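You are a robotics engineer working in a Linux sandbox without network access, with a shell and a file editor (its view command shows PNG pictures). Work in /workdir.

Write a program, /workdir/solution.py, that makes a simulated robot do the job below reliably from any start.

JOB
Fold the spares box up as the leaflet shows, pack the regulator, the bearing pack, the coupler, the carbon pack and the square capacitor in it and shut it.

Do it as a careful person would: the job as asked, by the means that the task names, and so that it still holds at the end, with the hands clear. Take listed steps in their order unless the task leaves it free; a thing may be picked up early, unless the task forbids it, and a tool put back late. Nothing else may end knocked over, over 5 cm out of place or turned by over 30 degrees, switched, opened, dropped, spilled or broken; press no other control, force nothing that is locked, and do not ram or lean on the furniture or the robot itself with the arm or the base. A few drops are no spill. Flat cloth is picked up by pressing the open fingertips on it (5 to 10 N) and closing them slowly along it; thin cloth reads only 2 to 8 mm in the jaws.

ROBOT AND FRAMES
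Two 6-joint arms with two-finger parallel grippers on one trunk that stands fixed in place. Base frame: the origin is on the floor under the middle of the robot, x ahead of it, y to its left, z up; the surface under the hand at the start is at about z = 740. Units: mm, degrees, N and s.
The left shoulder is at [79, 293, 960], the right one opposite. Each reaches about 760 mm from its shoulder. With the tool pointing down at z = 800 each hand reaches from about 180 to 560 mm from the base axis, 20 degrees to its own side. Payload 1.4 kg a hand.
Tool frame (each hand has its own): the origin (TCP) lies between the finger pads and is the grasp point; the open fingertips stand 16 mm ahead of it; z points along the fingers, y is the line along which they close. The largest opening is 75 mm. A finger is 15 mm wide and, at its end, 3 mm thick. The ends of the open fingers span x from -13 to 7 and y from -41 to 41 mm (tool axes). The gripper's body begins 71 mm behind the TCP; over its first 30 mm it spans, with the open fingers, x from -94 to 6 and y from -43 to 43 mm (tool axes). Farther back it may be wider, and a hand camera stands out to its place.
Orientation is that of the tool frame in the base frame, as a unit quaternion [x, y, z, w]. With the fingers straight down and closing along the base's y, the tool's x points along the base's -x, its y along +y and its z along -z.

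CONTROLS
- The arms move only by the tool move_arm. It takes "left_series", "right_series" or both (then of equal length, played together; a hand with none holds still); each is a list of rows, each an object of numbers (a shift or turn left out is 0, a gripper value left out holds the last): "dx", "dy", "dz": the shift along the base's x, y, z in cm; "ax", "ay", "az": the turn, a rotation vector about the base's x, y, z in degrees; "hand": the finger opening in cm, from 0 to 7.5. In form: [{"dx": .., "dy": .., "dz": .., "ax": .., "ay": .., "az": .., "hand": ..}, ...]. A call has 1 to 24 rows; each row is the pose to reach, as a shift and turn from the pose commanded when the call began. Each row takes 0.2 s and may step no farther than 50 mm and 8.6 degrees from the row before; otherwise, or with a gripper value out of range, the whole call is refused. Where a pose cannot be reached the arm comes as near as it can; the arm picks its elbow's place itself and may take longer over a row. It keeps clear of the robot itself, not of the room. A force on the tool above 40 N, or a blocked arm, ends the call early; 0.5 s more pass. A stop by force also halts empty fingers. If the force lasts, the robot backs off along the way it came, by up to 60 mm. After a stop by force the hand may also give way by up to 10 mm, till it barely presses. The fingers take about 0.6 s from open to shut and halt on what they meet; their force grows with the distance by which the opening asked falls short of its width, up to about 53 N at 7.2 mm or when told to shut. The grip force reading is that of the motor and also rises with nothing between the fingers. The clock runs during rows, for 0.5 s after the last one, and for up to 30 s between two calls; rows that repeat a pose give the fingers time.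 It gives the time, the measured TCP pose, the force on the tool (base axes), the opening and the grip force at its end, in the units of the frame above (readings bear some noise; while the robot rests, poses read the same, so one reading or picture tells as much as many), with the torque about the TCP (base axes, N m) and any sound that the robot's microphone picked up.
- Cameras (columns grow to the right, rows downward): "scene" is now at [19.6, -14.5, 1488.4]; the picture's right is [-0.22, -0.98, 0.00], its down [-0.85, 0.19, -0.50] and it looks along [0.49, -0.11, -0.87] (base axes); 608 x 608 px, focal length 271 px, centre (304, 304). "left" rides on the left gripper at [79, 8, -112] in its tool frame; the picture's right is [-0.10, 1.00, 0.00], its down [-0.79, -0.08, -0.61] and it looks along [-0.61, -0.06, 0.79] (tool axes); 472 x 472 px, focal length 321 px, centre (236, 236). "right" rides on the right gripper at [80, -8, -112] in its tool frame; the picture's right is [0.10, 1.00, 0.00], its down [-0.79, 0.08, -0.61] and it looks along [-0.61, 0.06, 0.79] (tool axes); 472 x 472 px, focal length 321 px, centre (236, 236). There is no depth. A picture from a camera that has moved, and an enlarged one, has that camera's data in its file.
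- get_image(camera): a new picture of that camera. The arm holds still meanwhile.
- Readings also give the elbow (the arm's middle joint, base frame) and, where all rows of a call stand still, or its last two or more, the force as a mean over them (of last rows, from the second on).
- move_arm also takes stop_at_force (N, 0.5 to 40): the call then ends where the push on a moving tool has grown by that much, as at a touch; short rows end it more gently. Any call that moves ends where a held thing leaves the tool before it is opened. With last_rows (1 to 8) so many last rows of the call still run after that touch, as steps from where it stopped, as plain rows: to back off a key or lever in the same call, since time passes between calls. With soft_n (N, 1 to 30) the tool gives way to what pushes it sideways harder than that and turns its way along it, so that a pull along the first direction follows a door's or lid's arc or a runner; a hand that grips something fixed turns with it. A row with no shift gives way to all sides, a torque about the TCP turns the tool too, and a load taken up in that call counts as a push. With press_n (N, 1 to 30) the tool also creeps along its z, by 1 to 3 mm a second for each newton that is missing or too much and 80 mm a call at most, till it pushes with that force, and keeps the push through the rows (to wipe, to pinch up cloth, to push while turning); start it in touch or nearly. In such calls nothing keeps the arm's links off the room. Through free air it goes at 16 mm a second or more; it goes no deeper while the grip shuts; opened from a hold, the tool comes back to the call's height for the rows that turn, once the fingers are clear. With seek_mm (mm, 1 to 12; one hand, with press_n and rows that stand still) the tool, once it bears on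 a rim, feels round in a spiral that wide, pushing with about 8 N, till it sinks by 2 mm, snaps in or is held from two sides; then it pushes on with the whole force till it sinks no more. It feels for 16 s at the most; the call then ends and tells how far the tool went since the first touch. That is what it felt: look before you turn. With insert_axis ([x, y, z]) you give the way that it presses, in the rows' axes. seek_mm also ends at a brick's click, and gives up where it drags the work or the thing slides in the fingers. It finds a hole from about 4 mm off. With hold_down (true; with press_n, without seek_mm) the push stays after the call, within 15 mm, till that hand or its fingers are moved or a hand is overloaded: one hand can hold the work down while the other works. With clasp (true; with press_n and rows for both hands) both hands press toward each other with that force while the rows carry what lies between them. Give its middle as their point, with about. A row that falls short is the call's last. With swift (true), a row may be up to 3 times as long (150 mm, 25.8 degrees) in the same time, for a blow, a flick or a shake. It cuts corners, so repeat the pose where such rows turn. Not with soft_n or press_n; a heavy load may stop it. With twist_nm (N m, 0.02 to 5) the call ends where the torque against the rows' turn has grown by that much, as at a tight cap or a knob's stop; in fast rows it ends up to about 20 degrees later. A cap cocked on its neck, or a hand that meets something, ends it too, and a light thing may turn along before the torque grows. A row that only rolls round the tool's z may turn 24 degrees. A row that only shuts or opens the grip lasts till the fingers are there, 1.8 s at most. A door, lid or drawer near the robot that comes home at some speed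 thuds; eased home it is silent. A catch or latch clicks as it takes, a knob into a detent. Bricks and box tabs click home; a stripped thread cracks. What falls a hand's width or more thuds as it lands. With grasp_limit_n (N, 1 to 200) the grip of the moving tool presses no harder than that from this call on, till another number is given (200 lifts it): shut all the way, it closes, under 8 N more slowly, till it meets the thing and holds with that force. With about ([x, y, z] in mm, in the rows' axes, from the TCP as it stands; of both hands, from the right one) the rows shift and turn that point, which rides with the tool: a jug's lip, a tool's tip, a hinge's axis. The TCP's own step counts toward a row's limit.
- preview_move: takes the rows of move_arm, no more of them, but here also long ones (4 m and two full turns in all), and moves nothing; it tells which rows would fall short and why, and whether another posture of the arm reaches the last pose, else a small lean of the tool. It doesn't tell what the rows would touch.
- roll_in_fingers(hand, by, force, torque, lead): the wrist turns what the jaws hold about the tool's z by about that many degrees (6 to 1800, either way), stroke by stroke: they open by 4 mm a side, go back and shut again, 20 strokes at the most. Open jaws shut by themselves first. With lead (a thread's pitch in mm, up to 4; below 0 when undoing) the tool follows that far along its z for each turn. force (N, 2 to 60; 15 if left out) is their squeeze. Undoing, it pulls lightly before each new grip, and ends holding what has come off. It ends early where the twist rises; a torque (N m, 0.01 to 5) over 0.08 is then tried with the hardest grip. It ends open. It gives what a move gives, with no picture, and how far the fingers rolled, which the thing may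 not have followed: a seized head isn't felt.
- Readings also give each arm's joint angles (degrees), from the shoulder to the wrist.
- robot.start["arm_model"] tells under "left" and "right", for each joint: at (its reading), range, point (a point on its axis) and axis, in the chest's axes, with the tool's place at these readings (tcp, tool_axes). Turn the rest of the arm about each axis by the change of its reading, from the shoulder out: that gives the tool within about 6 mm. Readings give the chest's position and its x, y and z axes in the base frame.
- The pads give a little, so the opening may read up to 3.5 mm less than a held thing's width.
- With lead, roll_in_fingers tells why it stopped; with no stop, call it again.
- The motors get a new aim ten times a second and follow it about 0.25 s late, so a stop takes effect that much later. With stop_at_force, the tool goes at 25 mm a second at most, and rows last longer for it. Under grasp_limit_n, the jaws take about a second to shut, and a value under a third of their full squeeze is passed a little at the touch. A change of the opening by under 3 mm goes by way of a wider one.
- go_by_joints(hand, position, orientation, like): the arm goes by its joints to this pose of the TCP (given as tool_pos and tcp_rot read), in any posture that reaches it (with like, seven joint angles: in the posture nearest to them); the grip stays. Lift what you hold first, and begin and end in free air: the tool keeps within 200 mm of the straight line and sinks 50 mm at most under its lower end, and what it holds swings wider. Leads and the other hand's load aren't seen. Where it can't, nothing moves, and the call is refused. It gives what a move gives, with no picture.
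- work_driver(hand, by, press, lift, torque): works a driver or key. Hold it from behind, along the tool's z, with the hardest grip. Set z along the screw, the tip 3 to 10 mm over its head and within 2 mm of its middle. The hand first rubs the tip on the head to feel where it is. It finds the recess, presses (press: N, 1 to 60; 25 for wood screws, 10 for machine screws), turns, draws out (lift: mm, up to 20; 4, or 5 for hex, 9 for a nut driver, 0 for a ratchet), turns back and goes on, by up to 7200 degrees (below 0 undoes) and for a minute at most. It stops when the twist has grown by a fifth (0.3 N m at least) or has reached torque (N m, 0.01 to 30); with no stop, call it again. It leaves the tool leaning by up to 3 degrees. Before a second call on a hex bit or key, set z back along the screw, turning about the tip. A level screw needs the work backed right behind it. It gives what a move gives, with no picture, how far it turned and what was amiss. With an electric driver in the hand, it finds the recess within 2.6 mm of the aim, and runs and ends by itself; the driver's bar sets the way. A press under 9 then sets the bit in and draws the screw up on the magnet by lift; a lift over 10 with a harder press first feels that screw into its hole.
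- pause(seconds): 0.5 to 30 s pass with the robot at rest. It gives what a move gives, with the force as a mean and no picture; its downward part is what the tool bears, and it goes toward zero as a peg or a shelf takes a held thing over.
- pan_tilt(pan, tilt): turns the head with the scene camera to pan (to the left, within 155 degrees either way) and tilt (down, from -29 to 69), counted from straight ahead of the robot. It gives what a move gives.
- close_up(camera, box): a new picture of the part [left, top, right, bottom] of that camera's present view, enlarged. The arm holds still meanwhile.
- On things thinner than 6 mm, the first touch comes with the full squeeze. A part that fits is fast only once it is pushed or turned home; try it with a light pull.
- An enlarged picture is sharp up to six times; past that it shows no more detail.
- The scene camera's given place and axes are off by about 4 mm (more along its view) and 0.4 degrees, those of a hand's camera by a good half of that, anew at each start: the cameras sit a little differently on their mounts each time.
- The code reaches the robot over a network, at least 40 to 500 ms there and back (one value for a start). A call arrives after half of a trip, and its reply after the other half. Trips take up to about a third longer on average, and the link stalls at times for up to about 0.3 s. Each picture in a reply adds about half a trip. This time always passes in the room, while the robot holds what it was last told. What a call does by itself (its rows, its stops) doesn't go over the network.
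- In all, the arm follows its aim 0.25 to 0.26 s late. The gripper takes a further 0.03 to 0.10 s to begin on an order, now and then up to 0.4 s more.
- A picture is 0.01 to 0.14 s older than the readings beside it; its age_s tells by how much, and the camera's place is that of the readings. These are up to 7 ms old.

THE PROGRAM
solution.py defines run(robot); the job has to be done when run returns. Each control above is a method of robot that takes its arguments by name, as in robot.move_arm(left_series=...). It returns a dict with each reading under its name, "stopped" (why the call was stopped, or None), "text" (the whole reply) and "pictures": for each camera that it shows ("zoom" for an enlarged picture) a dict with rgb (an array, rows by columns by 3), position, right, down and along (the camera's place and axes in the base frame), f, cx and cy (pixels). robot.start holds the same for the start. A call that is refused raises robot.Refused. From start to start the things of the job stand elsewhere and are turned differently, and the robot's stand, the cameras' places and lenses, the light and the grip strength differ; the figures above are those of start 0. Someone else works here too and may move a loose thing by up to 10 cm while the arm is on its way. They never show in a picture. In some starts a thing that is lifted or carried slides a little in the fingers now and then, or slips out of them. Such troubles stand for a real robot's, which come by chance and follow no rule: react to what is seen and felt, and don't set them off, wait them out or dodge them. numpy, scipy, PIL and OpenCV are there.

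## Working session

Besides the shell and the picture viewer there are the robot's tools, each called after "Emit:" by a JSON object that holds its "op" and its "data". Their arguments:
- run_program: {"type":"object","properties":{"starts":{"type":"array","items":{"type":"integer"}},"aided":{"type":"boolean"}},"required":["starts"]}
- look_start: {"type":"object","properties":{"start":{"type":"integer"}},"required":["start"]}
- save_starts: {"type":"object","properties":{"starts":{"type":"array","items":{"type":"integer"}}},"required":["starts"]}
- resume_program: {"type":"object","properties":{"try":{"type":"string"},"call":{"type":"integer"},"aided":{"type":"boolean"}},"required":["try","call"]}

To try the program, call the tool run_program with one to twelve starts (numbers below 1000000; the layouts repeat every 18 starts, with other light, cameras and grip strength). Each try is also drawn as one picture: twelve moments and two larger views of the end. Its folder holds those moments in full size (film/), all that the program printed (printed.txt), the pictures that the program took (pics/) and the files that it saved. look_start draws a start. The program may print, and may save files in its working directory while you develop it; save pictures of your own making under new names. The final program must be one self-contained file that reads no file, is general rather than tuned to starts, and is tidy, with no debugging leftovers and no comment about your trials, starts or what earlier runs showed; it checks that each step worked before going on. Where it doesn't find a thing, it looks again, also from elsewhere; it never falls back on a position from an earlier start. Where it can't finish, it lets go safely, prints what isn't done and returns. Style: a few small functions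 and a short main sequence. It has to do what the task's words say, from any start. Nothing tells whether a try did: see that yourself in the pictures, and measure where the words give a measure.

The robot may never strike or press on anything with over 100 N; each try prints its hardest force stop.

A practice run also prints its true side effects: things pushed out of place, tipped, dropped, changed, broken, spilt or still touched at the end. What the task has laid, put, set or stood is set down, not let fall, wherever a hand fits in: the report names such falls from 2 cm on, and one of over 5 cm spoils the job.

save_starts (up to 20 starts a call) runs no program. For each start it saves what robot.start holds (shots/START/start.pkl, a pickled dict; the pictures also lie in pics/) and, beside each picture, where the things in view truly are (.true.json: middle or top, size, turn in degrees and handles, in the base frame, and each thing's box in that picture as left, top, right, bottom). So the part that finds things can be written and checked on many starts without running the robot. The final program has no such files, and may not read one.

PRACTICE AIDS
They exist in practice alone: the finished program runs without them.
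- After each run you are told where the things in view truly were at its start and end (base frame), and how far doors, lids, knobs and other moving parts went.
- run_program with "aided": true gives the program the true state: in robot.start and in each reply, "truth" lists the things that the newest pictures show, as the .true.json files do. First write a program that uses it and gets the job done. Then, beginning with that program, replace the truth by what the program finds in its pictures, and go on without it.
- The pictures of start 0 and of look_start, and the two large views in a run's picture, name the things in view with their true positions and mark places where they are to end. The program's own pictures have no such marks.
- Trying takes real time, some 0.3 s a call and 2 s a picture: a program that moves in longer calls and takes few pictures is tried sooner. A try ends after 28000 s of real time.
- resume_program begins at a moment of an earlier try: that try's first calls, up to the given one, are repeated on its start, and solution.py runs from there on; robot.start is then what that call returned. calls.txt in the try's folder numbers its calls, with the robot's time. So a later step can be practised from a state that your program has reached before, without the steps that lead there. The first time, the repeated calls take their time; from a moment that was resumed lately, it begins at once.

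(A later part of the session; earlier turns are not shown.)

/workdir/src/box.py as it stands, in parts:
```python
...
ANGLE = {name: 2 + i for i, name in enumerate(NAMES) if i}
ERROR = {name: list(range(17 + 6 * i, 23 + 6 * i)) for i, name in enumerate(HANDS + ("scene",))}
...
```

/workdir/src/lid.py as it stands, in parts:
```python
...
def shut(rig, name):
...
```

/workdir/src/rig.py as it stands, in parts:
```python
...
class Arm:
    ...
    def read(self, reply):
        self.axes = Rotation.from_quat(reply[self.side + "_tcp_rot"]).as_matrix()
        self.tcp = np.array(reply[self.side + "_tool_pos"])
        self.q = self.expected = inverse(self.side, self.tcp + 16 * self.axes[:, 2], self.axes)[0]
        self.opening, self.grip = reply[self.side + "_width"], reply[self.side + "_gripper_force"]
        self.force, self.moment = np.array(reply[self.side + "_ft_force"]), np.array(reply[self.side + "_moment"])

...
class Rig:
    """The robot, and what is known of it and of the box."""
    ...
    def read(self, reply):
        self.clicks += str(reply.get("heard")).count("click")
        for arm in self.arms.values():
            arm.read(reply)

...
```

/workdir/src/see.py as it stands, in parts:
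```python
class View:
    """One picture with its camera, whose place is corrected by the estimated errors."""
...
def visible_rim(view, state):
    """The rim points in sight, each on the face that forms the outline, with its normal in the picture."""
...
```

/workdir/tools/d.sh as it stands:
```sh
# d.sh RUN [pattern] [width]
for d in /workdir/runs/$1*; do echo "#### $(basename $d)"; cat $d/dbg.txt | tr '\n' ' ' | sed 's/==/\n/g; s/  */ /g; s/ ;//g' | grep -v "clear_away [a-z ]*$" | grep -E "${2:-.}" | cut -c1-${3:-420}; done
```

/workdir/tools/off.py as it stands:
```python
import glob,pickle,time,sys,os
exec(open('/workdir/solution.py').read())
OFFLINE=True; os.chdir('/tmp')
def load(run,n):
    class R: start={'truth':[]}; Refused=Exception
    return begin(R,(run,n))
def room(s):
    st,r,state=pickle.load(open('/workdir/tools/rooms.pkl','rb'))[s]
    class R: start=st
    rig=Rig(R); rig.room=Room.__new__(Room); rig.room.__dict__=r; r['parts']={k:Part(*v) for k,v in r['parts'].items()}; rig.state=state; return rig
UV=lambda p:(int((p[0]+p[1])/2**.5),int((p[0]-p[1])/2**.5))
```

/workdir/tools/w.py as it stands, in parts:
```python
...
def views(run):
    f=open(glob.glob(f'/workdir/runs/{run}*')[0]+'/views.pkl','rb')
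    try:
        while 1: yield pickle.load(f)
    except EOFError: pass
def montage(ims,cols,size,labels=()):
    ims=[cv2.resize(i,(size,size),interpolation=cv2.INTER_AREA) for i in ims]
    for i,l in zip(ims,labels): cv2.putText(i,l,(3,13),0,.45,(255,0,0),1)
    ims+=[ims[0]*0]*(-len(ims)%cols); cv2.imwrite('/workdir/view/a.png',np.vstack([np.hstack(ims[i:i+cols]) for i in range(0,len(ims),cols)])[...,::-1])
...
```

```bash
cd /workdir; sh tools/d.sh 079 . 2000 | sed 's/plan //; s/RESULT box//g; s/pe=1[0-9]* //; s/hand [a-z]* //g' | cut -c1-330
```

```text
#### 079_start1
squ 0.84 [ 2 -2 -1]; car 0.73 [ 2 -2 0]; cou 0.69 [ 2 0 -22]; bea 0.80 [ 2 -3 1]; reg 0.67 [ 0 -2 0]; [-0. -0.6 0.5 -2.3 2.6 -0.6] [-0.9 -0.1 0.4 1.6 1.4 1.3] 
 [42] peel right side l20 al=0 fl=180 sk=0 68/1 68/9 67/17 66/28 64/39 54/17 52/17 [70]  [400, 147, -156] 
 [70] squeeze right side l20 al=0 fl=180 sk=0 75/17 75/17 66/17 right side: the left arm was stopped: stopped in row 2 (left hand): the force on the tool passed its limit at 40 N (the readings are from after the stop); the commanded pose is now the measured one [84]  [400, 146, -156] 
 [84] squeeze right side l20 al=0 fl=180 sk=0 75/18 75/18 66/18 65/18 64/22 63/31 62/38 60/46 58/54 56/62 54/69 51/77 [107]  [398, 146, -156] 
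 [107] squeeze right side l20 al=0 fl=180 sk=0 75/43 75/43 58/52 58/52 54/62 49/73 45/85 41/94 34/106 26/119 19/131 15/134 [130]  [398, 145, -155] rfe=-1 
 [130] squeeze right side l20 al=0 fl=180 sk=0 75/79 74/80 69/86 67/88 64/95 59/102 57/106 48/117 43/125 38/134 35/137 30/140 [153]  [398, 145, -155] rfe=1 
 [153] peel left side l8 al=-50 fl=0 sk=6 71/3 70/9 63/0 59/0 59/0 55/0 54/0 [174]  [399, 145, -156] 
 [174] peel left side l8 al=-25 fl=0 sk=6 71/3 71/9 61/0 61/0 57/0 57/0 54/0 [196]  [400, 146, -156] 
 [196] peel left side l8 al=-25 fl=0 sk=6 71/2 70/9 70/18 68/28 66/39 63/49 59/56 [217]  [400, 145, -156] 
 [217] squeeze left side l10 al=-50 fl=0 sk=6 74/24 74/24 72/24 72/24 71/30 69/38 67/46 63/54 60/61 51/62 47/59 47/45 [239]  [387, 131, -153] 
 [239] squeeze left side l14 al=-50 fl=0 sk=6 75/32 75/32 69/33 63/34 60/39 55/47 54/53 51/59 50/66 46/72 42/75 LEFT TOOL 42/65 [263]  [375, 117, -150] 
 [263] squeeze left side l20 al=0 fl=0 sk=0 75/10 75/10 60/8 57/8 56/15 53/21 50/21 49/21 46/21 40/21 37/21 33/21 [287]  [379, 119, -151] 
 [287] squeeze left side l16 al=-50 fl=0 sk=6 75/3 74/3 62/1 56/0 55/5 55/14 51/14 51/14 49/14 48/14 47/14 44/14 [310]  [381, 119, -152] 
 [310] squeeze left side l14 al=-50 fl=0 sk=6 75/14 75/14 73/14 73/14 72/20 71/26 70/34 68/43 65/51 62/57 58/63 48/55 [334]  [374, 110, -150] 
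 [334] squeeze left side l17 al=-50 fl=0 sk=0 75/4 74/4 60/1 57/0 56/8 56/14 51/14 47/14 47/14 44/14 44/14 40/14 [356]  [374, 109, -150] END Trouble('the left side does not stay folded') [('run', 1747), ('fold_sides', 1616), ('fold', 1574)] 
#### 079_start12
squ 0.73 [ 7 1 -2]; car 0.68 [ 6 2 -1]; cou 0.65 [ 10 0 -44]; bea 0.81 [6 4 1]; reg 0.57 [10 0 2]; [-0.3 0.4 -0.4 -0.5 -2. 0.8] [-0.3 -0.4 0.3 -0.6 -0.4 -1.6] 
 [36] clear_away carbon pack l16 le=22 sp=30 tu=0 tw=-8 ti=20 sh=0 | l20 le=22 sp=8 ti=20 tu=180 go=1 0.65 [ 4 0 -1]; 0.66 [ 4 0 -1]; w28 w28 w28 0.58 [3 4 1]; 
 [48] peel right side r20 al=0 fl=0 sk=0 67/2 67/10 66/18 65/28 63/38 52/14 52/14 [72]  [418, -154, 153] 
 [72] squeeze right side r20 al=0 fl=0 sk=0 74/14 74/14 65/14 65/14 65/19 64/26 63/33 60/42 58/48 56/55 49/56 48/62 [94]  [421, -156, 153] 
 [94] squeeze right side r19 al=-25 fl=0 sk=0 75/34 75/34 62/43 58/49 57/54 54/63 53/68 49/78 45/86 45/90 41/98 37/106 [117]  [421, -156, 153] 
 [117] squeeze right side r20 al=0 fl=0 sk=0 75/62 75/67 64/79 64/81 61/88 57/95 53/103 47/111 41/120 32/132 29/136 24/138 [140]  [420, -155, 153] 
 [140] squeeze right side r19 al=-25 fl=0 sk=0 75/82 74/83 67/92 66/94 62/100 57/107 58/107 49/118 42/127 38/133 34/137 31/138 [162]  [420, -155, 153] 
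 [162] squeeze right side r19 al=-25 fl=0 sk=0 75/82 74/87 67/95 66/97 63/103 58/110 52/117 49/122 44/129 38/136 34/139 30/141 [185]  [419, -154, 153] rbe=1 
 [185] peel left side r7 al=50 fl=180 sk=6 65/4 64/9 64/18 63/28 53/11 49/11 49/11 [212]  [423, -156, 153] 
 [212] squeeze left side r7 al=50 fl=180 sk=6 75/11 75/11 68/12 68/12 68/17 67/23 66/31 65/38 61/44 59/51 56/57 52/63 [235]  [423, -155, 153] 
 [235] squeeze left side r9 al=50 fl=180 sk=6 75/34 74/34 64/41 57/49 56/53 53/62 50/71 50/75 46/84 46/88 42/96 38/104 [258]  [423, -155, 153] 
 [258] squeeze left side r20 al=0 fl=180 sk=0 75/60 75/66 64/78 64/80 60/89 55/97 50/106 46/112 39/122 33/130 29/135 25/136 [280]  [420, -153, 153] 
 [280] squeeze left side r20 al=0 fl=180 sk=0 74/80 74/88 67/96 67/97 63/103 60/108 55/115 48/123 43/129 39/135 36/137 30/139 [302]  [417, -152, 153] 
 [302] push_ear left back ear r15 fi=80 la=110 le=0 sw=0 | l12 x=50 y=-110 ro=80 le=15 sw=-20 [311] ear w0 g39 F[-5 -5 -2] at[-54 13 16] dp[-10 -6 3] box [417, -152, 153] lbe=11 ls=83 rs=83 [318]  [417, -152, 153] 
 [318] push_ear left back ear r15 fi=80 la=110 le=0 sw=0 | l12 x=50 y=-110 ro=80 le=15 sw=-20 [327] ear w0 g39 F[-5 -5 -1] at[-54 14 17] dp[-11 -6 3] box [417, -152, 153] lbe=19 [334]  [417, -152, 153] 
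 [334] push_ear left back ear r16 fi=-30 la=110 le=0 sw=0 | l12 x=50 y=-110 ro=80 le=15 sw=-20 [341] ear w0 g39 F[-7 -6 -3] at[-50 16 16] dp[-7 -4 3] box [416, -152, 153] lbe=149 ls=72 [348]  [417, -152, 153] 
 [348] push_ear right back ear [358]  [405, -84, -166] r16 fi=80 la=0 le=0 sw=22 | l18 x=0 y=-50 ro=80 le=15 sw=0 [365] ear w0 g39 F[10 -1 5] at[76 36 8] dp[10 -3 -5] box [405, -84, -166] rbe=169 rs=82 [372]  [405, -84, -166] 
 [372] push_ear left front ear [382]  [400, -86, -146] l15 fi=-80 la=-140 le=0 sw=0 | r18 x=0 y=150 ro=0 le=0 sw=0 [389] ear w0 g43 F[-4 13 -1] at[-47 -31 14] dp[-7 6 1] box [400, -86, -146] lbe=83 lfe=8 ls=83 rbe=94 [396]  [400, -86, -146] 
 [396] push_ear left front ear l15 fi=30 la=-140 le=0 sw=0 | r18 x=0 y=150 ro=0 le=0 sw=0 [403] ear w0 g43 F[-7 13 -2] at[-41 -28 18] dp[-4 9 5] box [400, -86, -146] lfe=142 ls=80 [410]  [400, -86, -146] 
 [410] push_ear left front ear l15 fi=-30 la=-140 le=0 sw=0 | r18 x=0 y=150 ro=0 le=0 sw=0 [417] ear w0 g43 F[-6 13 -1] at[-42 -30 15] dp[-4 7 1] box [400, -86, -146] lfe=146 [424]  [400, -86, -146] 
 [424] push_ear right front ear [433]  [406, -121, 136] l13 fi=-80 la=0 le=12 sw=0 | r18 x=0 y=150 ro=-80 le=0 sw=0 [440] ear w0 g44 F[14 1 2] at[ 63 -34 4] dp[ 6 0 -9] box [406, -121, 136] rfe=155 rs=78 [447]  [406, -121, 136] 
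 [447] bow front wall [455]  [426, -138, 144] l12 al=0 fl=0 sk=0 [460] tipped w2 g56 F[-11 -3 -7] at[ 93 -49 77] dp[ 2 0 -2] box [444, -109, 144] tilt50 bw=-2 fw=50 lfe=84 rfe=88 rs=90 [464]  [420, -143, 143] 
 [464] snap wall top 
 [464] raise_wall front wall [473]  [387, -161, 154] l16 al=-10 fl=0 sk=-12 | r12 x=0 y=15 ro=-80 le=15 sw=0 [497] guide w75 g0 F[8 6 6] at[ 12 -74 51] dp[ 2 -6 -11] box [387, -161, 154] bw=0 fw=48 iw=1 rfe=86 rs=84 wt=1 [504]  [387, -161, 154] 
 [504] raise_wall front wall l16 al=-10 fl=0 sk=-12 | r12 x=0 y=15 ro=-80 le=15 sw=0 [529] guide w75 g0 F[-1 7 6] at[ 12 -73 52] dp[ 2 -5 -10] box [387, -161, 154] fw=51 [536]  [387, -161, 154] 
 [536] raise_wall front wall l16 al=-10 fl=0 sk=-12 | r12 x=0 y=15 ro=-80 le=15 sw=0 [562] guide w75 g1 F[-3 7 5] at[ 12 -73 51] dp[ 2 -4 -11] box [387, -161, 154] [569]  [387, -161, 154] 
 [569] raise_wall front wall l16 al=-10 fl=0 sk=-12 | r12 x=0 y=15 ro=-80 le=15 sw=0 [595] guide w75 g0 F[-2 7 6] at[ 12 -74 51] dp[ 2 -5 -10] box [387, -161, 154] [602]  [387, -161, 154] wall top: the front wall does not stay folded [603]  [387, -161, 154] 
 [603] snap wall top 
 [603] raise_wall front wall l16 al=-10 fl=0 sk=-12 | r12 x=0 y=15 ro=-80 le=15 sw=0 [628] guide w75 g0 F[0 7 6] at[ 12 -74 52] dp[ 2 -6 -10] box [387, -161, 154] [635]  [387, -161, 154] 
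 [635] raise_wall front wall l16 al=-10 fl=0 sk=-12 | r12 x=0 y=15 ro=-80 le=15 sw=0 [660] guide w75 g0 F[-3 7 6] at[ 13 -74 52] dp[ 3 -5 -10] box [387, -161, 154] fw=53 [667]  [388, -161, 154] 
 [667] raise_wall front wall l16 al=-10 fl=0 sk=-12 | r12 x=0 y=15 ro=-80 le=15 sw=0 [693] guide w75 g0 F[3 7 6] at[ 12 -73 54] dp[ 1 -4 -8] box [387, -161, 154] fw=58 [700]  [387, -161, 154] plan r4 al=-12 fl=0 sk=-13 59/7 53/19 52/27 44/32 42/38 38/48 37/54 34/64 30/72 30/78 26/86 23/94 [722]  [382, -169, 153] 
 [722] squeeze wall top r13 al=-12 fl=0 sk=-6 75/55 75/55 56/66 56/68 56/73 52/80 49/87 43/94 39/100 34/108 29/115 23/126 [744]  [382, -168, 153] 
 [744] raise_wall front wall l16 al=-10 fl=0 sk=-12 | r10 x=0 y=15 ro=-80 le=30 sw=0 [767] guide w75 g0 F[-2 7 6] at[ 12 -60 57] dp[ 2 0 -6] box [387, -165, 153] fw=86 lfe=100 rfe=94 wt=69 [774]  [388, -165, 153] 
 [774] roll_wall wall top l12 al=-10 fl=0 sk=-24 | r10 x=0 y=15 ro=-80 le=30 sw=0 [807] guide w48 g2 F[ 1 3 -9] at[ 8 -61 51] dp[-2 3 6] box [391, -163, 153] fw=91 iw=6 lfe=108 rfe=100 rs=86 wt=73 [821] guide w27 g3 F[-7 3 -2] at[ 13 -70 17] dp[ 3 0 -1] box [388, -164, 153] fw=89 iw=55 lfe=90 ls=90 rfe=90 rs=90 wt=97 [822] home 
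 [833] bow back wall r20 al=0 fl=180 sk=0 [839] tipped w2 g56 F[-2 -1 -9] at[-90 77 79] dp[ 1 6 -5] box [360, -217, 151] tilt67 bw=67 fw=90 iw=98 lbe=88 [844]  [394, -156, 154] bw=26 
 [844] grab lid flap [854]  [402, -160, 164] r16 pe=85 al=-15 fl=180 sk=-15 [858] grab w28 g0 F[ 0 0 -3] at[-14 298 16] dp[ 1 -1 0] box [401, -164, 164] tilt17 bw=24 lbe=83 l=-2 [859] grab w20 g1 F[ 0 -2 -4] at[-14 296 14] dp[1 0 0] box [401, -160, 164] tilt19 l=-1 lf=6 [860] grab w14 g6 F[-1 -2 -4] at[-12 290 13] dp[ 3 -3 2] bo
 [868] grab right lid wing [878]  [461, -161, -175] r8 pe=85 al=-15 fl=0 sk=0 right lid wing: the right arm was stopped: stopped in row 4 (right hand): the force on the tool passed its limit at 40 N (the readings are from after the stop); the commanded pose is now the measured one [887]  [421, -145, -165] 
 [887] grab right lid wing r4 pe=85 al=15 fl=180 sk=-15 right lid wing: the right arm was stopped: stopped in row 5 (right hand): the force on the tool passed its limit at 40 N (the readings are from after the stop); the commanded pose is now the measured one [894]  [424, -146, -165] 
 [894] grab right lid wing r6 pe=85 al=15 fl=180 sk=-15 [898] grab w27 g2 F[-4 2 -6] at[ 99 207 18] dp[-3 1 2] box [423, -146, -164] tilt12 bw=22 lf=41 rlw=7 [899] grab w20 g0 F[-4 2 -6] at[ 97 206 16] dp[-3 1 3] box [418, -137, -159] tilt14 lf=39 rlw=2 [900] grab w14 g1 F[-3 0 -6] at[ 94 207 14] dp[-3 1 2] box [416, -135, -156]
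 [907] grab right lid wing r11 pe=85 al=15 fl=180 sk=-30 [911] grab w32 g0 F[-4 1 -6] at[100 206 19] dp[-2 1 2] box [407, -120, -146] tilt10 bw=22 rlw=2 [912] grab w20 g0 F[-4 2 -6] at[ 98 207 17] dp[-2 1 1] box [420, -112, -146] tilt14 [913] grab w13 g0 F[-3 2 -6] at[ 94 207 15] dp[-3 1 2] box [424, -106, -144] tilt15 rlw=0 [91
#### 079_start2
squ 0.83 [-2 -2 0]; car 0.79 [-2 -2 -1]; cou 0.71 [ 1 -3 -6]; bea 0.73 [-2 -4 0]; reg 0.71 [-4 -2 0]; [-0.5 0.1 0.7 1.4 -1.3 0.8] [ 0.6 0.3 0.3 0.3 1.2 -1.8] 
 [36] clear_away coupler r20 le=36 sp=30 tu=0 tw=0 ti=0 sh=0 | r20 le=36 sp=8 ti=0 tu=225 go=0 0.58 [10 14 -6]; 0.45 [17 14 -6]; 0.57 [ 6 14 -6]; 0.54 [12 14 -6]; 0.58 [ 9 14 -6]; 0.45 [16 13 -6]; w26 w26 w26 0.63 [ 8 8 -10]; 0.61 [ 12 9 -10]; 
 [52] clear_away regulator l20 le=12 sp=30 tu=270 tw=0 ti=0 sh=0 | l20 le=12 sp=8 ti=0 tu=180 go=1 0.55 [-11 0 -4]; 0.19 [-39 50 8]; 0.52 [-9 -2 0]; 0.23 [-45 48 20]; w43 w43 w43 0.66 [-10 3 0]; 
 [64] clear_away carbon pack l15 le=22 sp=30 tu=180 tw=-16 ti=-20 sh=0 | l8 le=22 sp=8 ti=-20 tu=180 go=0 0.68 [-8 1 -1]; 0.67 [-8 -1 -1]; w27 w27 w27 0.70 [-6 1 1]; 
 [78] clear_away bearing pack r17 le=30 sp=30 tu=0 tw=0 ti=20 sh=0 | r20 le=30 sp=8 ti=20 tu=75 go=4 0.63 [ 2 13 0]; 0.68 [ 2 12 0]; w40 w40 w40 0.69 [ -5 -16 0]; 
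 [92] peel left side r20 al=0 fl=180 sk=0 65/2 65/8 64/16 63/26 61/35 59/44 57/52 [119]  [345, -87, 141] 
 [119] squeeze left side r20 al=0 fl=180 sk=0 75/23 75/23 67/23 62/24 58/30 57/35 56/42 54/49 53/56 51/64 48/71 45/80 [139]  [344, -86, 141] 
 [139] squeeze left side r20 al=0 fl=180 sk=0 75/45 75/45 62/53 60/53 57/61 52/71 45/85 41/94 34/105 27/116 22/122 17/132 [159]  [343, -85, 141] 
 [159] squeeze left side r20 al=0 fl=180 sk=0 75/78 74/80 68/88 68/89 64/95 59/103 54/110 49/116 43/125 39/132 35/137 31/140 [180]  [343, -85, 141] 
 [180] peel right side r9 al=50 fl=0 sk=0 56/2 56/7 56/14 55/22 48/8 42/8 42/8 [207]  [344, -87, 141] 
 [207] peel right side r11 al=50 fl=0 sk=0 57/10 56/15 56/23 55/31 54/40 52/49 51/57 [235]  [344, -88, 141] 
 [235] squeeze right side r18 al=50 fl=0 sk=0 75/26 75/26 65/26 62/27 60/30 59/37 58/45 56/52 54/60 50/67 48/73 44/78 [257]  [345, -90, 141] 
 [257] squeeze right side r19 al=25 fl=0 sk=0 75/44 75/44 61/49 58/50 55/55 52/57 46/54 41/57 37/65 34/72 32/74 32/74 [279]  [361, -108, 138] 
 [279] squeeze right side r20 al=0 fl=0 sk=0 75/44 75/44 65/49 60/51 56/56 51/65 45/77 41/86 33/98 26/108 24/110 16/118 [301]  [370, -115, 138] 
 [301] squeeze right side r20 al=0 fl=0 sk=0 74/69 74/76 69/83 68/83 64/91 60/98 55/104 50/111 44/118 38/124 33/130 28/137 [322]  [370, -116, 138] 
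 [322] squeeze right side r20 al=0 fl=0 sk=0 75/81 74/85 70/90 67/93 62/100 59/105 54/112 48/119 43/125 39/130 36/134 30/138 [342]  [371, -117, 138] 
 [342] push_ear left back ear r16 fi=30 la=110 le=0 sw=0 | l10 x=50 y=-110 ro=80 le=15 sw=-20 [350] ear w0 g44 F[-5 -7 -3] at[-52 12 13] dp[-8 -8 1] box [371, -117, 138] lbe=65 ls=84 rs=82 [357]  [371, -118, 138] 
 [357] push_ear left back ear r16 fi=0 la=140 le=0 sw=0 | l15 x=50 y=-110 ro=0 le=15 sw=0 [364] ear w0 g44 F[-4 -7 -2] at[-45 26 16] dp[ -7 -11 3] box [371, -118, 138] lbe=75 ls=82 [371]  [371, -118, 138] 
 [371] push_ear left back ear r16 fi=0 la=110 le=0 sw=0 | l10 x=50 y=-110 ro=80 le=15 sw=-20 [378] ear w0 g45 F[-6 -6 -2] at[-50 11 15] dp[-6 -9 2] box [371, -118, 138] ls=80 [385]  [371, -118, 137] 
 [385] push_ear left back ear r15 fi=30 la=140 le=0 sw=0 | l15 x=50 y=-110 ro=0 le=15 sw=0 [392] ear w0 g44 F[-5 -7 -2] at[-44 30 15] dp[-6 -7 2] box [371, -118, 137] lbe=153 [399]  [371, -118, 137] lbe=89 
 [399] push_ear right front ear l4 fi=-80 la=0 le=12 sw=0 | r17 x=-50 y=150 ro=-80 le=0 sw=0 [406] ear w0 g44 F[14 0 3] at[ 63 -30 6] dp[ 5 3 -7] box [371, -118, 137] rfe=156 rs=79 [413]  [371, -118, 137] 
 [413] push_ear left front ear r6 fi=-30 la=0 le=24 sw=22 | l8 x=50 y=-110 ro=80 le=30 sw=-20 [422] ear w0 g44 F[1 7 2] at[-54 -58 11] dp[ 4 -6 -2] box [370, -119, 137] lfe=151 rfe=87 rs=78 [430]  [371, -120, 137] 
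 [430] push_ear right back ear [438]  [433, -145, 116] [446]  [418, -22, 57] l14 fi=-80 la=-140 le=0 sw=0 | r14 x=-50 y=-110 ro=-80 le=0 sw=20 [453] ear w0 g45 F[ 2 -11 -2] at[41 32 16] dp[ 3 -5 3] box [418, -22, 57] lfe=86 rbe=148 rs=86 [460]  [419, -22, 57] rbe=83 
 [460] bow front wall [468]  [361, -91, 37] [477]  [336, -157, 7] ls=84 r6 al=-25 fl=180 sk=0 [483] tipped w2 g58 F[ 9 -3 -5] at[ 89 -49 88] dp[ -2 -14 -11] box [344, -193, 6] tilt51 bw=-2 fw=51 rfe=86 rs=87 [488]  [334, -146, 8] fw=26 
 [488] snap wall top 
 [488] raise_wall front wall r16 al=10 fl=180 sk=-12 | l11 x=0 y=15 ro=80 le=15 sw=0 [513] guide w75 g0 F[-5 10 5] at[-11 -70 59] dp[ 0 -2 -2] box [334, -146, 8] bw=0 fw=62 iw=1 wt=1 [520]  [334, -146, 8] fw=31 plan r8 al=12 fl=180 sk=-6 59/6 53/21 52/30 42/35 41/41 37/48 37/55 34/64 35/67 28/78 25/88 21/96 [540]  [343, -130, 4]
 [540] squeeze wall top r13 al=12 fl=180 sk=-6 75/56 75/56 62/60 56/66 56/72 51/80 48/86 44/93 40/99 32/108 25/120 22/126 [560]  [343, -132, 4] wt=75 
 [560] raise_wall front wall r16 al=-10 fl=180 sk=-12 | l10 x=-50 y=15 ro=-80 le=15 sw=-20 [585] guide w75 g0 F[-6 9 4] at[ 10 -60 62] dp[ 0 1 -2] box [343, -131, 5] fw=83 lfe=92 ls=83 rfe=93 rs=82 wt=71 [593]  [343, -132, 5] fw=40 lfe=86 
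 [593] roll_wall wall top r16 al=-10 fl=180 sk=-12 | l9 x=-50 y=15 ro=-80 le=15 sw=-20 [623] guide w48 g1 F[-6 1 2] at[ 10 -64 43] dp[ 0 1 -1] box [344, -131, 6] fw=86 iw=4 lfe=91 ls=90 rfe=95 rs=90 wt=94 [634] guide w26 g2 F[ 6 0 -7] at[ 10 -72 18] dp[ 0 -2 1] box [345, -137, 6] fw=89 iw=55 lfe=90 rfe=90 wt=98 [635] home w28 g9
 [646] bow back wall [654]  [362, -175, 25] iw=99 r9 al=-55 fl=180 sk=-30 [660] tipped w2 g58 F[ 11 5 -10] at[87 99 40] dp[-4 7 6] box [341, -124, 27] tilt70 bw=70 rbe=88 rlw=1 rs=89 [665]  [365, -181, 24] tilt3 
 [665] grab right lid wing l12 pe=85 al=15 fl=0 sk=-30 [670] grab w27 g1 F[-8 3 4] at[101 208 15] dp[-1 2 -3] box [362, -181, 24] tilt13 bw=22 l=-3 rbe=82 rlw=4 [671] grab w20 g3 F[-9 4 4] at[ 98 210 13] dp[-1 4 -3] box [353, -179, 24] tilt22 bw=24 rlw=8 [672] grab w15 g8 F[-9 3 0] at[ 95 210 11] dp[-2 4 -2] box [349, -181, 24] 
 [679] grab lid flap [687]  [386, -179, 5] l16 pe=85 al=15 fl=0 sk=-15 [691] grab w28 g1 F[ 5 -4 -5] at[ 19 297 18] dp[ 4 -1 2] box [385, -175, 5] tilt14 bw=23 l=-2 rlw=40 [692] grab w21 g3 F[-2 -3 -6] at[ 16 297 15] dp[1 1 1] box [382, -177, 5] tilt17 l=-1 lf=10 LEFT TOOL [694] grab w14 g5 F[ 1 -1 -1] at[ 17 295 13] dp[2 2 2] b
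 [701] grab left lid wing [711]  [426, -178, -14] l14 pe=85 al=15 fl=180 sk=15 [715] grab w28 g0 F[ 7 -5 -6] at[-101 235 17] dp[ 1 -1 1] box [437, -177, -12] tilt14 bw=24 l=-3 [716] grab w21 g4 F[ 7 -4 -6] at[-98 232 16] dp[ 2 -3 2] box [447, -179, -11] tilt16 llw=10 [717] grab w15 g8 F[ 7 -4 -6] at[-93 230 16] dp[ 4 -6 5] box [
 [725] squeeze right lid wing [735]  [402, -180, 5] l15 al=-12 fl=0 sk=-6 74/40 74/40 65/43 58/46 55/52 52/54 45/60 42/65 38/68 31/66 28/69 26/68 [756]  [385, -186, 9] ls=91 
 [756] squeeze right lid wing l20 al=-12 fl=0 sk=0 75/40 75/40 63/44 58/47 53/60 50/70 46/76 41/79 35/90 27/103 23/108 17/113 [776]  [374, -192, 11] 
 [776] squeeze right lid wing l20 al=-12 fl=0 sk=0 75/66 75/67 63/77 62/79 58/87 54/94 50/102 45/109 40/116 33/126 29/131 26/139 [797]  [374, -193, 12] wt=80 
 [797] squeeze right lid wing l20 al=-12 fl=0 sk=0 74/83 74/83 60/96 55/102 52/108 48/114 44/120 40/127 35/134 32/140 28/146 23/154 [817]  [375, -193, 12] 
 [817] squeeze left lid wing [825]  [407, -195, 15] l20 al=-12 fl=180 sk=0 75/41 75/41 66/48 58/57 55/67 51/78 46/88 40/100 36/109 27/123 24/128 18/143 [845]  [406, -195, 15] 
 [845] squeeze lid flap r6 al=12 fl=0 sk=-6 75/40 75/41 64/45 59/44 57/51 54/61 50/68 48/72 44/79 40/87 33/99 28/107 [867]  [407, -203, 15] lf=63 [875]  [366, -125, 25] llw=85 l=-2 rlw=92 plan r10 le=22 sp=8 tu=0 tw=0 go=0 | l6 le=22 sp=8 tu=270 tw=0 go=0 | r20 le=22 sp=8 tu=0 tw=0 go=0 | r8 le=22 sp=8 tu=90 tw=0 go=0 | l8 le=22
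 [875] pack regulator l20 le=22 sp=30 tu=270 tw=0 | l8 le=22 sp=8 ti=0 tu=270 tw=0 go=0 0.61 [1 5 1]; 0.26 [-58 -7 -31]; 0.62 [3 9 1]; 0.23 [-57 0 -35]; 0.62 [3 9 1]; 0.20 [-55 4 -39]; 0.19 [-7 65 35]; w44 w44 w44 0.51 [ 13 -21 -1]; 
 [889] pack bearing pack r20 le=22 sp=30 tu=90 tw=0 | r8 le=22 sp=8 ti=0 tu=90 tw=0 go=0 0.70 [ 0 -25 0]; the bearing pack has moved bea 0.79 [-3 0 0]; 
 [895] pack bearing pack r20 le=22 sp=30 tu=0 tw=0 | r8 le=22 sp=8 ti=0 tu=90 tw=0 go=0 0.78 [ -4 -14 0]; 0.75 [ -8 -16 0]; 0.75 [ -8 -16 0]; w10 the bearing pack is not in the jaws bea 0.79 [-4 -1 -2]; 
 [907] pack bearing pack r20 le=22 sp=30 tu=180 tw=0 | r8 le=22 sp=8 ti=0 tu=90 tw=0 go=0 0.68 [ -8 -24 -2]; 0.68 [-10 -26 -2]; w40 w40 w40 0.48 [-4 11 -1]; 
 [921] pack coupler r20 le=36 sp=30 tu=0 tw=0 | r10 le=36 sp=8 ti=0 tu=0 tw=0 go=0 0.71 [ 6 -4 -10]; 0.57 [ 8 -6 -10]; w26 w26 w26 0.58 [ 15 10 -24]; 
 [935] pack carbon pack l-2 le=22 sp=30 tu=180 tw=0 | l6 le=22 sp=8 ti=0 tu=270 tw=0 go=0 0.76 [3 5 1]; the carbon pack has moved car 0.79 [-2 0 1]; 
 [943] pack carbon pack l10 le=36 sp=30 tu=270 tw=0 | l5 le=36 sp=8 ti=0 tu=270 tw=0 go=0 0.74 [ 4 10 1]; 0.75 [ 9 14 1]; 0.75 [ 9 14 1]; w49 w49 w49 0.74 [11 -7 0]; 
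 [958] pack square capacitor r15 le=43 sp=30 tu=270 tw=32 ti=0 sh=5 | r20 le=43 sp=8 ti=0 tu=75 go=1 0.80 [ 6 0 -4]; 0.66 [8 0 8]; 0.69 [4 0 8]; w22 w22 w22 0.63 [ 2 5 -2]; 
 [972] pack square capacitor l20 le=12 sp=30 tu=90 tw=0 | l10 le=12 sp=8 ti=0 tu=270 tw=0 go=0 0.72 [ 1 4 -2]; the square capacitor has moved squ 0.80 [-2 0 -2]; 
 [980] pack square capacitor l20 le=12 sp=30 tu=180 tw=0 | l10 le=12 sp=8 ti=0 tu=270 tw=0 go=0 0.69 [ 2 4 -2]; 0.67 [ 2 8 -2]; 0.67 [ 4 6 -2]; w20 w20 w20 0.47 [ 6 -2 2]; 
 [994] shut lid [1004]  [389, -156, 6] l6 al=0 fl=0 sk=-15 | r20 al=0 fl=180 sk=0 | r20 al=0 fl=180 sk=0 | l9 al=-40 fl=0 sk=0 le=16 [1010] lid w0 g44 F[ 4 -4 -5] at[ -2 263 38] dp[-2 -1 0] box [389, -152, 6] [1012] lid w0 g45 F[ 7 -12 1] at[ -2 49 151] dp[-2 1 -1] box [389, -152, 6] l=20 [1013] lid w44 g1 F[10 -1 -2] at[ -2 -76
#### 079_start5
squ 0.78 [-11 4 0]; car 0.75 [-9 5 0]; cou 0.73 [-7 4 28]; bea 0.78 [-8 6 0]; reg 0.60 [-8 4 -1]; [-0.1 0.2 0.4 0.6 1. -0.3] [ 0.9 0. 0.5 -1.9 -0.7 -0.1] 
 [38] clear_away bearing pack r20 le=30 sp=30 tu=0 tw=0 ti=0 sh=0 | r10 le=30 sp=8 ti=0 tu=270 go=0 0.73 [2 9 0]; 0.73 [2 9 0]; w39 w39 w39 0.76 [ 6 11 1]; 
 [51] clear_away regulator l20 le=12 sp=30 tu=0 tw=0 ti=0 sh=0 | l20 le=12 sp=8 ti=0 tu=180 go=0 0.71 [ -4 -18 3]; 0.44 [-66 4 -9]; 0.69 [ -6 -20 3]; w44 w44 w44 0.56 [ 6 -21 3]; 0.16 [-11 21 19]; 
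 [64] clear_away carbon pack l20 le=30 sp=30 tu=270 tw=0 ti=0 sh=0 | l12 le=30 sp=8 ti=0 tu=225 go=0 0.64 [ 6 -23 4]; the carbon pack has moved car 0.76 [1 5 0]; 
 [70] clear_away carbon pack l20 le=30 sp=30 tu=270 tw=0 ti=0 sh=0 | l12 le=30 sp=8 ti=0 tu=225 go=0 0.66 [ 6 -23 4]; 0.61 [ 6 -23 4]; 0.66 [ 2 -22 4]; 0.62 [ 7 -20 4]; 0.61 [ 7 -19 4]; 0.61 [ 7 -19 4]; w49 w49 w49 0.46 [ 11 -16 -1]; 0.37 [ 7 -23 3]; 
 [86] peel left side r19 al=-25 fl=180 sk=0 57/3 57/9 57/16 56/24 55/34 47/39 44/42 [112]  [292, -177, 105] ls=16 
 [112] squeeze left side r19 al=-25 fl=180 sk=0 74/16 74/16 65/16 60/17 59/21 58/27 57/34 55/40 54/46 50/52 49/57 48/64 [132]  [292, -176, 105] ls=35 
 [132] squeeze left side r19 al=-25 fl=180 sk=0 75/35 75/35 64/40 57/49 56/53 53/62 53/67 49/77 45/85 45/90 41/98 36/106 [152]  [292, -177, 105] ls=62 
 [152] squeeze left side r19 al=-25 fl=180 sk=0 74/62 74/64 64/73 64/74 61/82 56/91 51/99 46/106 43/111 32/126 29/131 24/137 [172]  [291, -176, 105] ls=82 
 [172] squeeze left side r19 al=-25 fl=180 sk=0 74/82 74/84 66/93 66/93 62/99 57/106 53/112 53/113 44/124 38/133 35/137 30/140 [192]  [291, -175, 105] ls=84 
 [192] peel right side r16 al=50 fl=0 sk=6 64/2 64/8 64/16 63/26 60/36 57/45 50/49 [217]  [292, -182, 104] 
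 [217] squeeze right side r19 al=50 fl=0 sk=0 75/17 75/17 68/17 67/18 66/23 65/31 64/37 62/45 55/52 50/56 50/57 48/63 [237]  [292, -187, 103] 
 [237] squeeze right side r19 al=50 fl=0 sk=0 75/33 75/33 65/42 58/52 60/53 53/66 53/71 49/80 49/84 45/93 41/102 37/110 [257]  [292, -187, 103] 
 [257] squeeze right side r19 al=50 fl=0 sk=0 75/64 74/70 67/79 65/82 62/89 57/97 52/106 46/114 40/123 33/134 31/137 26/139 [277]  [292, -188, 103] 
 [277] push_ear right front ear [285]  [302, -199, 125] l11 fi=-80 la=0 le=24 sw=-22 | r10 x=-50 y=55 ro=80 le=0 sw=20 [293] ear w0 g35 F[9 1 4] at[ 58 -12 6] dp[ 7 3 -8] box [302, -199, 125] rfe=161 rs=79 [301]  [302, -199, 125] 
 [301] push_ear left back ear r10 fi=-30 la=140 le=-14 sw=-22 | l8 x=50 y=-110 ro=80 le=15 sw=-20 [308] ear w0 g36 F[-4 -5 -4] at[-53 39 13] dp[ -5 -12 0] box [304, -200, 126] lbe=153 ls=86 rfe=91 [315]  [304, -200, 126] lbe=86 
 [315] push_ear left front ear [323]  [343, -202, 145] r13 fi=0 la=-55 le=24 sw=0 | l2 x=50 y=-110 ro=80 le=30 sw=0 [331] ear w0 g37 F[2 6 5] at[-68 -36 4] dp[ 1 8 -9] box [343, -203, 144] lfe=154 ls=77 [338]  [344, -205, 144] 
 [338] push_ear right back ear [347]  [284, -96, 175] [357]  [304, -59, -135] lfe=88 ls=84 r15 fi=80 la=0 le=0 sw=22 | l14 x=-50 y=-50 ro=0 le=15 sw=0 [364] ear w0 g36 F[ 7 -5 3] at[77 32 10] dp[ 9 -7 -3] box [304, -59, -135] rbe=169 [371]  [304, -59, -135] 
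 [371] bow front wall l11 al=0 fl=0 sk=0 [376] tipped w2 g51 F[-1 -7 1] at[-93 -61 66] dp[ -2 -10 -13] box [276, -23, -133] tilt30 bw=-2 ls=88 rbe=95 [380]  [315, -63, -137] iw=-1 
 [380] bow front wall l20 al=0 fl=0 sk=0 [385] tipped w2 g51 F[-1 -5 -1] at[-92 -64 66] dp[ -1 -13 -13] box [283, -22, -136] tilt28 rfe=90 wt=-1 [389]  [329, -71, -138] lfe=87 
 [389] bow front wall l19 al=-25 fl=0 sk=0 [394] tipped w2 g51 F[ -1 -1 -10] at[-91 -62 61] dp[0 1 3] box [313, -47, -139] tilt43 fw=43 [398]  [341, -75, -138] 
 [398] snap wall top 
 [398] raise_wall front wall [408]  [320, -50, -154] [418]  [341, -63, -174] l20 al=10 fl=0 sk=0 | r12 x=0 y=15 ro=-80 le=15 sw=0 [435] guide w75 g0 F[0 8 3] at[-10 -70 59] dp[ 0 -1 -2] box [341, -63, -174] bw=0 fw=60 iw=1 wt=1 [442]  [341, -63, -174] 
 [442] raise_wall front wall l20 al=10 fl=0 sk=0 | r12 x=0 y=15 ro=-80 le=15 sw=0 [462] guide w75 g0 F[0 7 3] at[-10 -70 59] dp[ 0 -1 -2] box [341, -63, -174] [469]  [341, -63, -174] [479]  [343, -60, 176] plan l10 al=-12 fl=0 sk=-13 59/5 53/21 52/29 44/40 41/48 36/59 36/64 32/73 32/78 29/87 25/95 21/103 [499]  [341, -61, 175] i
 [499] raise_wall front wall l20 al=-10 fl=0 sk=0 | r11 x=0 y=15 ro=-80 le=30 sw=0 front wall: the right arm was stopped: : row 4 (row 4: the arm would meet the robot's body; short by 25.0 mm and 4.0 degrees) right joints [506]  [341, -61, 175] 
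 [506] raise_wall front wall l20 al=-10 fl=0 sk=0 | r11 x=0 y=15 ro=-80 le=30 sw=0 front wall: the right arm was stopped: : row 3 (row 3: the arm would meet the robot's body; short by 4.0 mm and 1.0 degrees) right joints a [513]  [340, -63, 175] 
 [513] raise_wall front wall l20 al=-10 fl=0 sk=0 | r10 x=0 y=15 ro=-80 le=30 sw=0 front wall: the right arm was stopped: : row 3 (row 3: the arm would meet the robot's body; short by 4.0 mm and 1.0 degrees) right joints a [520]  [339, -64, 176] 
 [520] raise_wall front wall l20 al=-10 fl=0 sk=0 | r10 x=0 y=15 ro=-80 le=30 sw=0 front wall: the right arm was stopped: : row 4 (row 4: the arm would meet the robot's body; short by 23.0 mm and 4.0 degrees) right joints [527]  [338, -65, 176] END Trouble('the front wall does not stay folded') [('run', 1747), ('fold_front', 163
```

```bash
cd /workdir
cat > tools/cal.py <<'EOF'
exec(open('/workdir/tools/off.py').read())
sys.path.insert(0,'/workdir/tools'); from w import views,montage
class A: pass
def rig_of(v):
    r=Rig.__new__(Rig); r.robot=None; r.state=v['state'].copy(); r.spread=v['spread'].copy(); r.arms={}
    for h,(q,o) in v['arms'].items(): a=r.arms[h]=A(); a.q=q; a.opening=o
    return r
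def view_of(v,r=None): return View(r or rig_of(v),v['camera'],dict(v['pic'],rgb=cv2.imdecode(v['pic']['rgb'],1)))
def truth_of(v,s):
    s=s.copy(); T=v['truth']
    if 'spares box' in T: b=T['spares box']; s[:3]=*b['centre'][:2],s[2]+(b['yaw']-s[2]+180)%360-180
    for n,i in ANGLE.items():
        if 'spares box '+n in T: s[i]=T['spares box '+n]['now']
    return s
def overlay(V,*states):
    im=V.rgb.copy()
    for s,c in zip(states,[(255,0,0),(0,255,0),(0,0,255)]):
        _,px,_,first=visible_rim(V,s)
        for p in px[first>.98]: cv2.circle(im,tuple(np.clip(p,-99,999).round().astype(int)),1,c,-1)
    return im
def logs(run): return {d['n']:d for d in map(json.loads,open(glob.glob(f'/workdir/runs/{run}*')[0]+'/log.jsonl'))}
EOF
cat > /tmp/c1.py <<'EOF'
exec(open('/workdir/tools/cal.py').read())
ims=[];L=[]
for run in('079_start5','079_start2'):
  Vs=list(views(run))
  for v,nx in zip(Vs,Vs[1:]):
    if v['camera']!='scene' and v['n']<38 and not v['way']:
        V=view_of(v); ims.append(overlay(V,v['state'],nx['state'])); L.append(f"{v['n']} {v['camera']}"); print(v['n'],(nx['state']-truth_of(v,nx['state']))[:3],nx['state'][ERROR[v['camera']]],nx['state'][ERROR['scene']])
montage(ims,4,330,L)
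EOF
python3 /tmp/c1.py
```

```text
23 [-0.3  5.2 -0.1] [-0.4  0.3  0.3  0.5  0.9 -0.1] [ 0.4  0.3  3.9  0.  -0.2  0. ]
25 [-0.9  4.9 -0.1] [-0.1  0.3  0.4  0.6  0.9 -0.4] [ 0.2  0.2  3.9 -0.  -0.2  0. ]
28 [-0.9  4.8 -0.1] [-0.1  0.2  0.4  0.6  1.  -0.3] [ 0.2  0.2  3.9 -0.  -0.2  0. ]
32 [-0.9  4.8 -0.1] [0. 0. 0. 0. 0. 0.] [ 0.2  0.2  3.9 -0.  -0.2  0. ]
34 [ 2.2  4.3 -0.1] [ 1.   0.1  0.2 -1.9 -1.1 -0.6] [ 1.6 -0.3  3.3 -0.  -0.3 -0. ]
36 [ 1.6  4.9 -0.2] [ 0.9  0.   0.5 -1.9 -0.7 -0.1] [ 1.3  0.1  3.5  0.  -0.3 -0.1]
22 [-5.9 -4.1  0.4] [-0.1  0.4  0.5  1.1 -1.   1.4] [ 0.4 -0.6 -3.5 -0.   0.1  0. ]
24 [-7.4 -0.3  0.5] [-0.4  0.1  0.4  1.1 -1.5  0.9] [-0.6  0.9 -2.8  0.1  0.1  0.1]
27 [-6.3  0.3  0.4] [-0.5  0.1  0.7  1.4 -1.3  0.8] [-0.   1.1 -2.9  0.2  0.1  0.1]
30 [-6.4  0.4  0.4] [-0.1 -0.  -0.  -0.1  0.3 -0.1] [-0.1  1.1 -2.9  0.2  0.1  0.1]
32 [-5.5  0.7  0.4] [ 0.5  0.   0.   0.4  0.4 -1.5] [ 0.4  1.2 -3.1  0.2  0.1  0.1]
34 [-5.   1.1  0.4] [ 0.6  0.3  0.3  0.3  1.2 -1.8] [ 0.7  1.4 -3.1  0.2  0.1  0.1]
```

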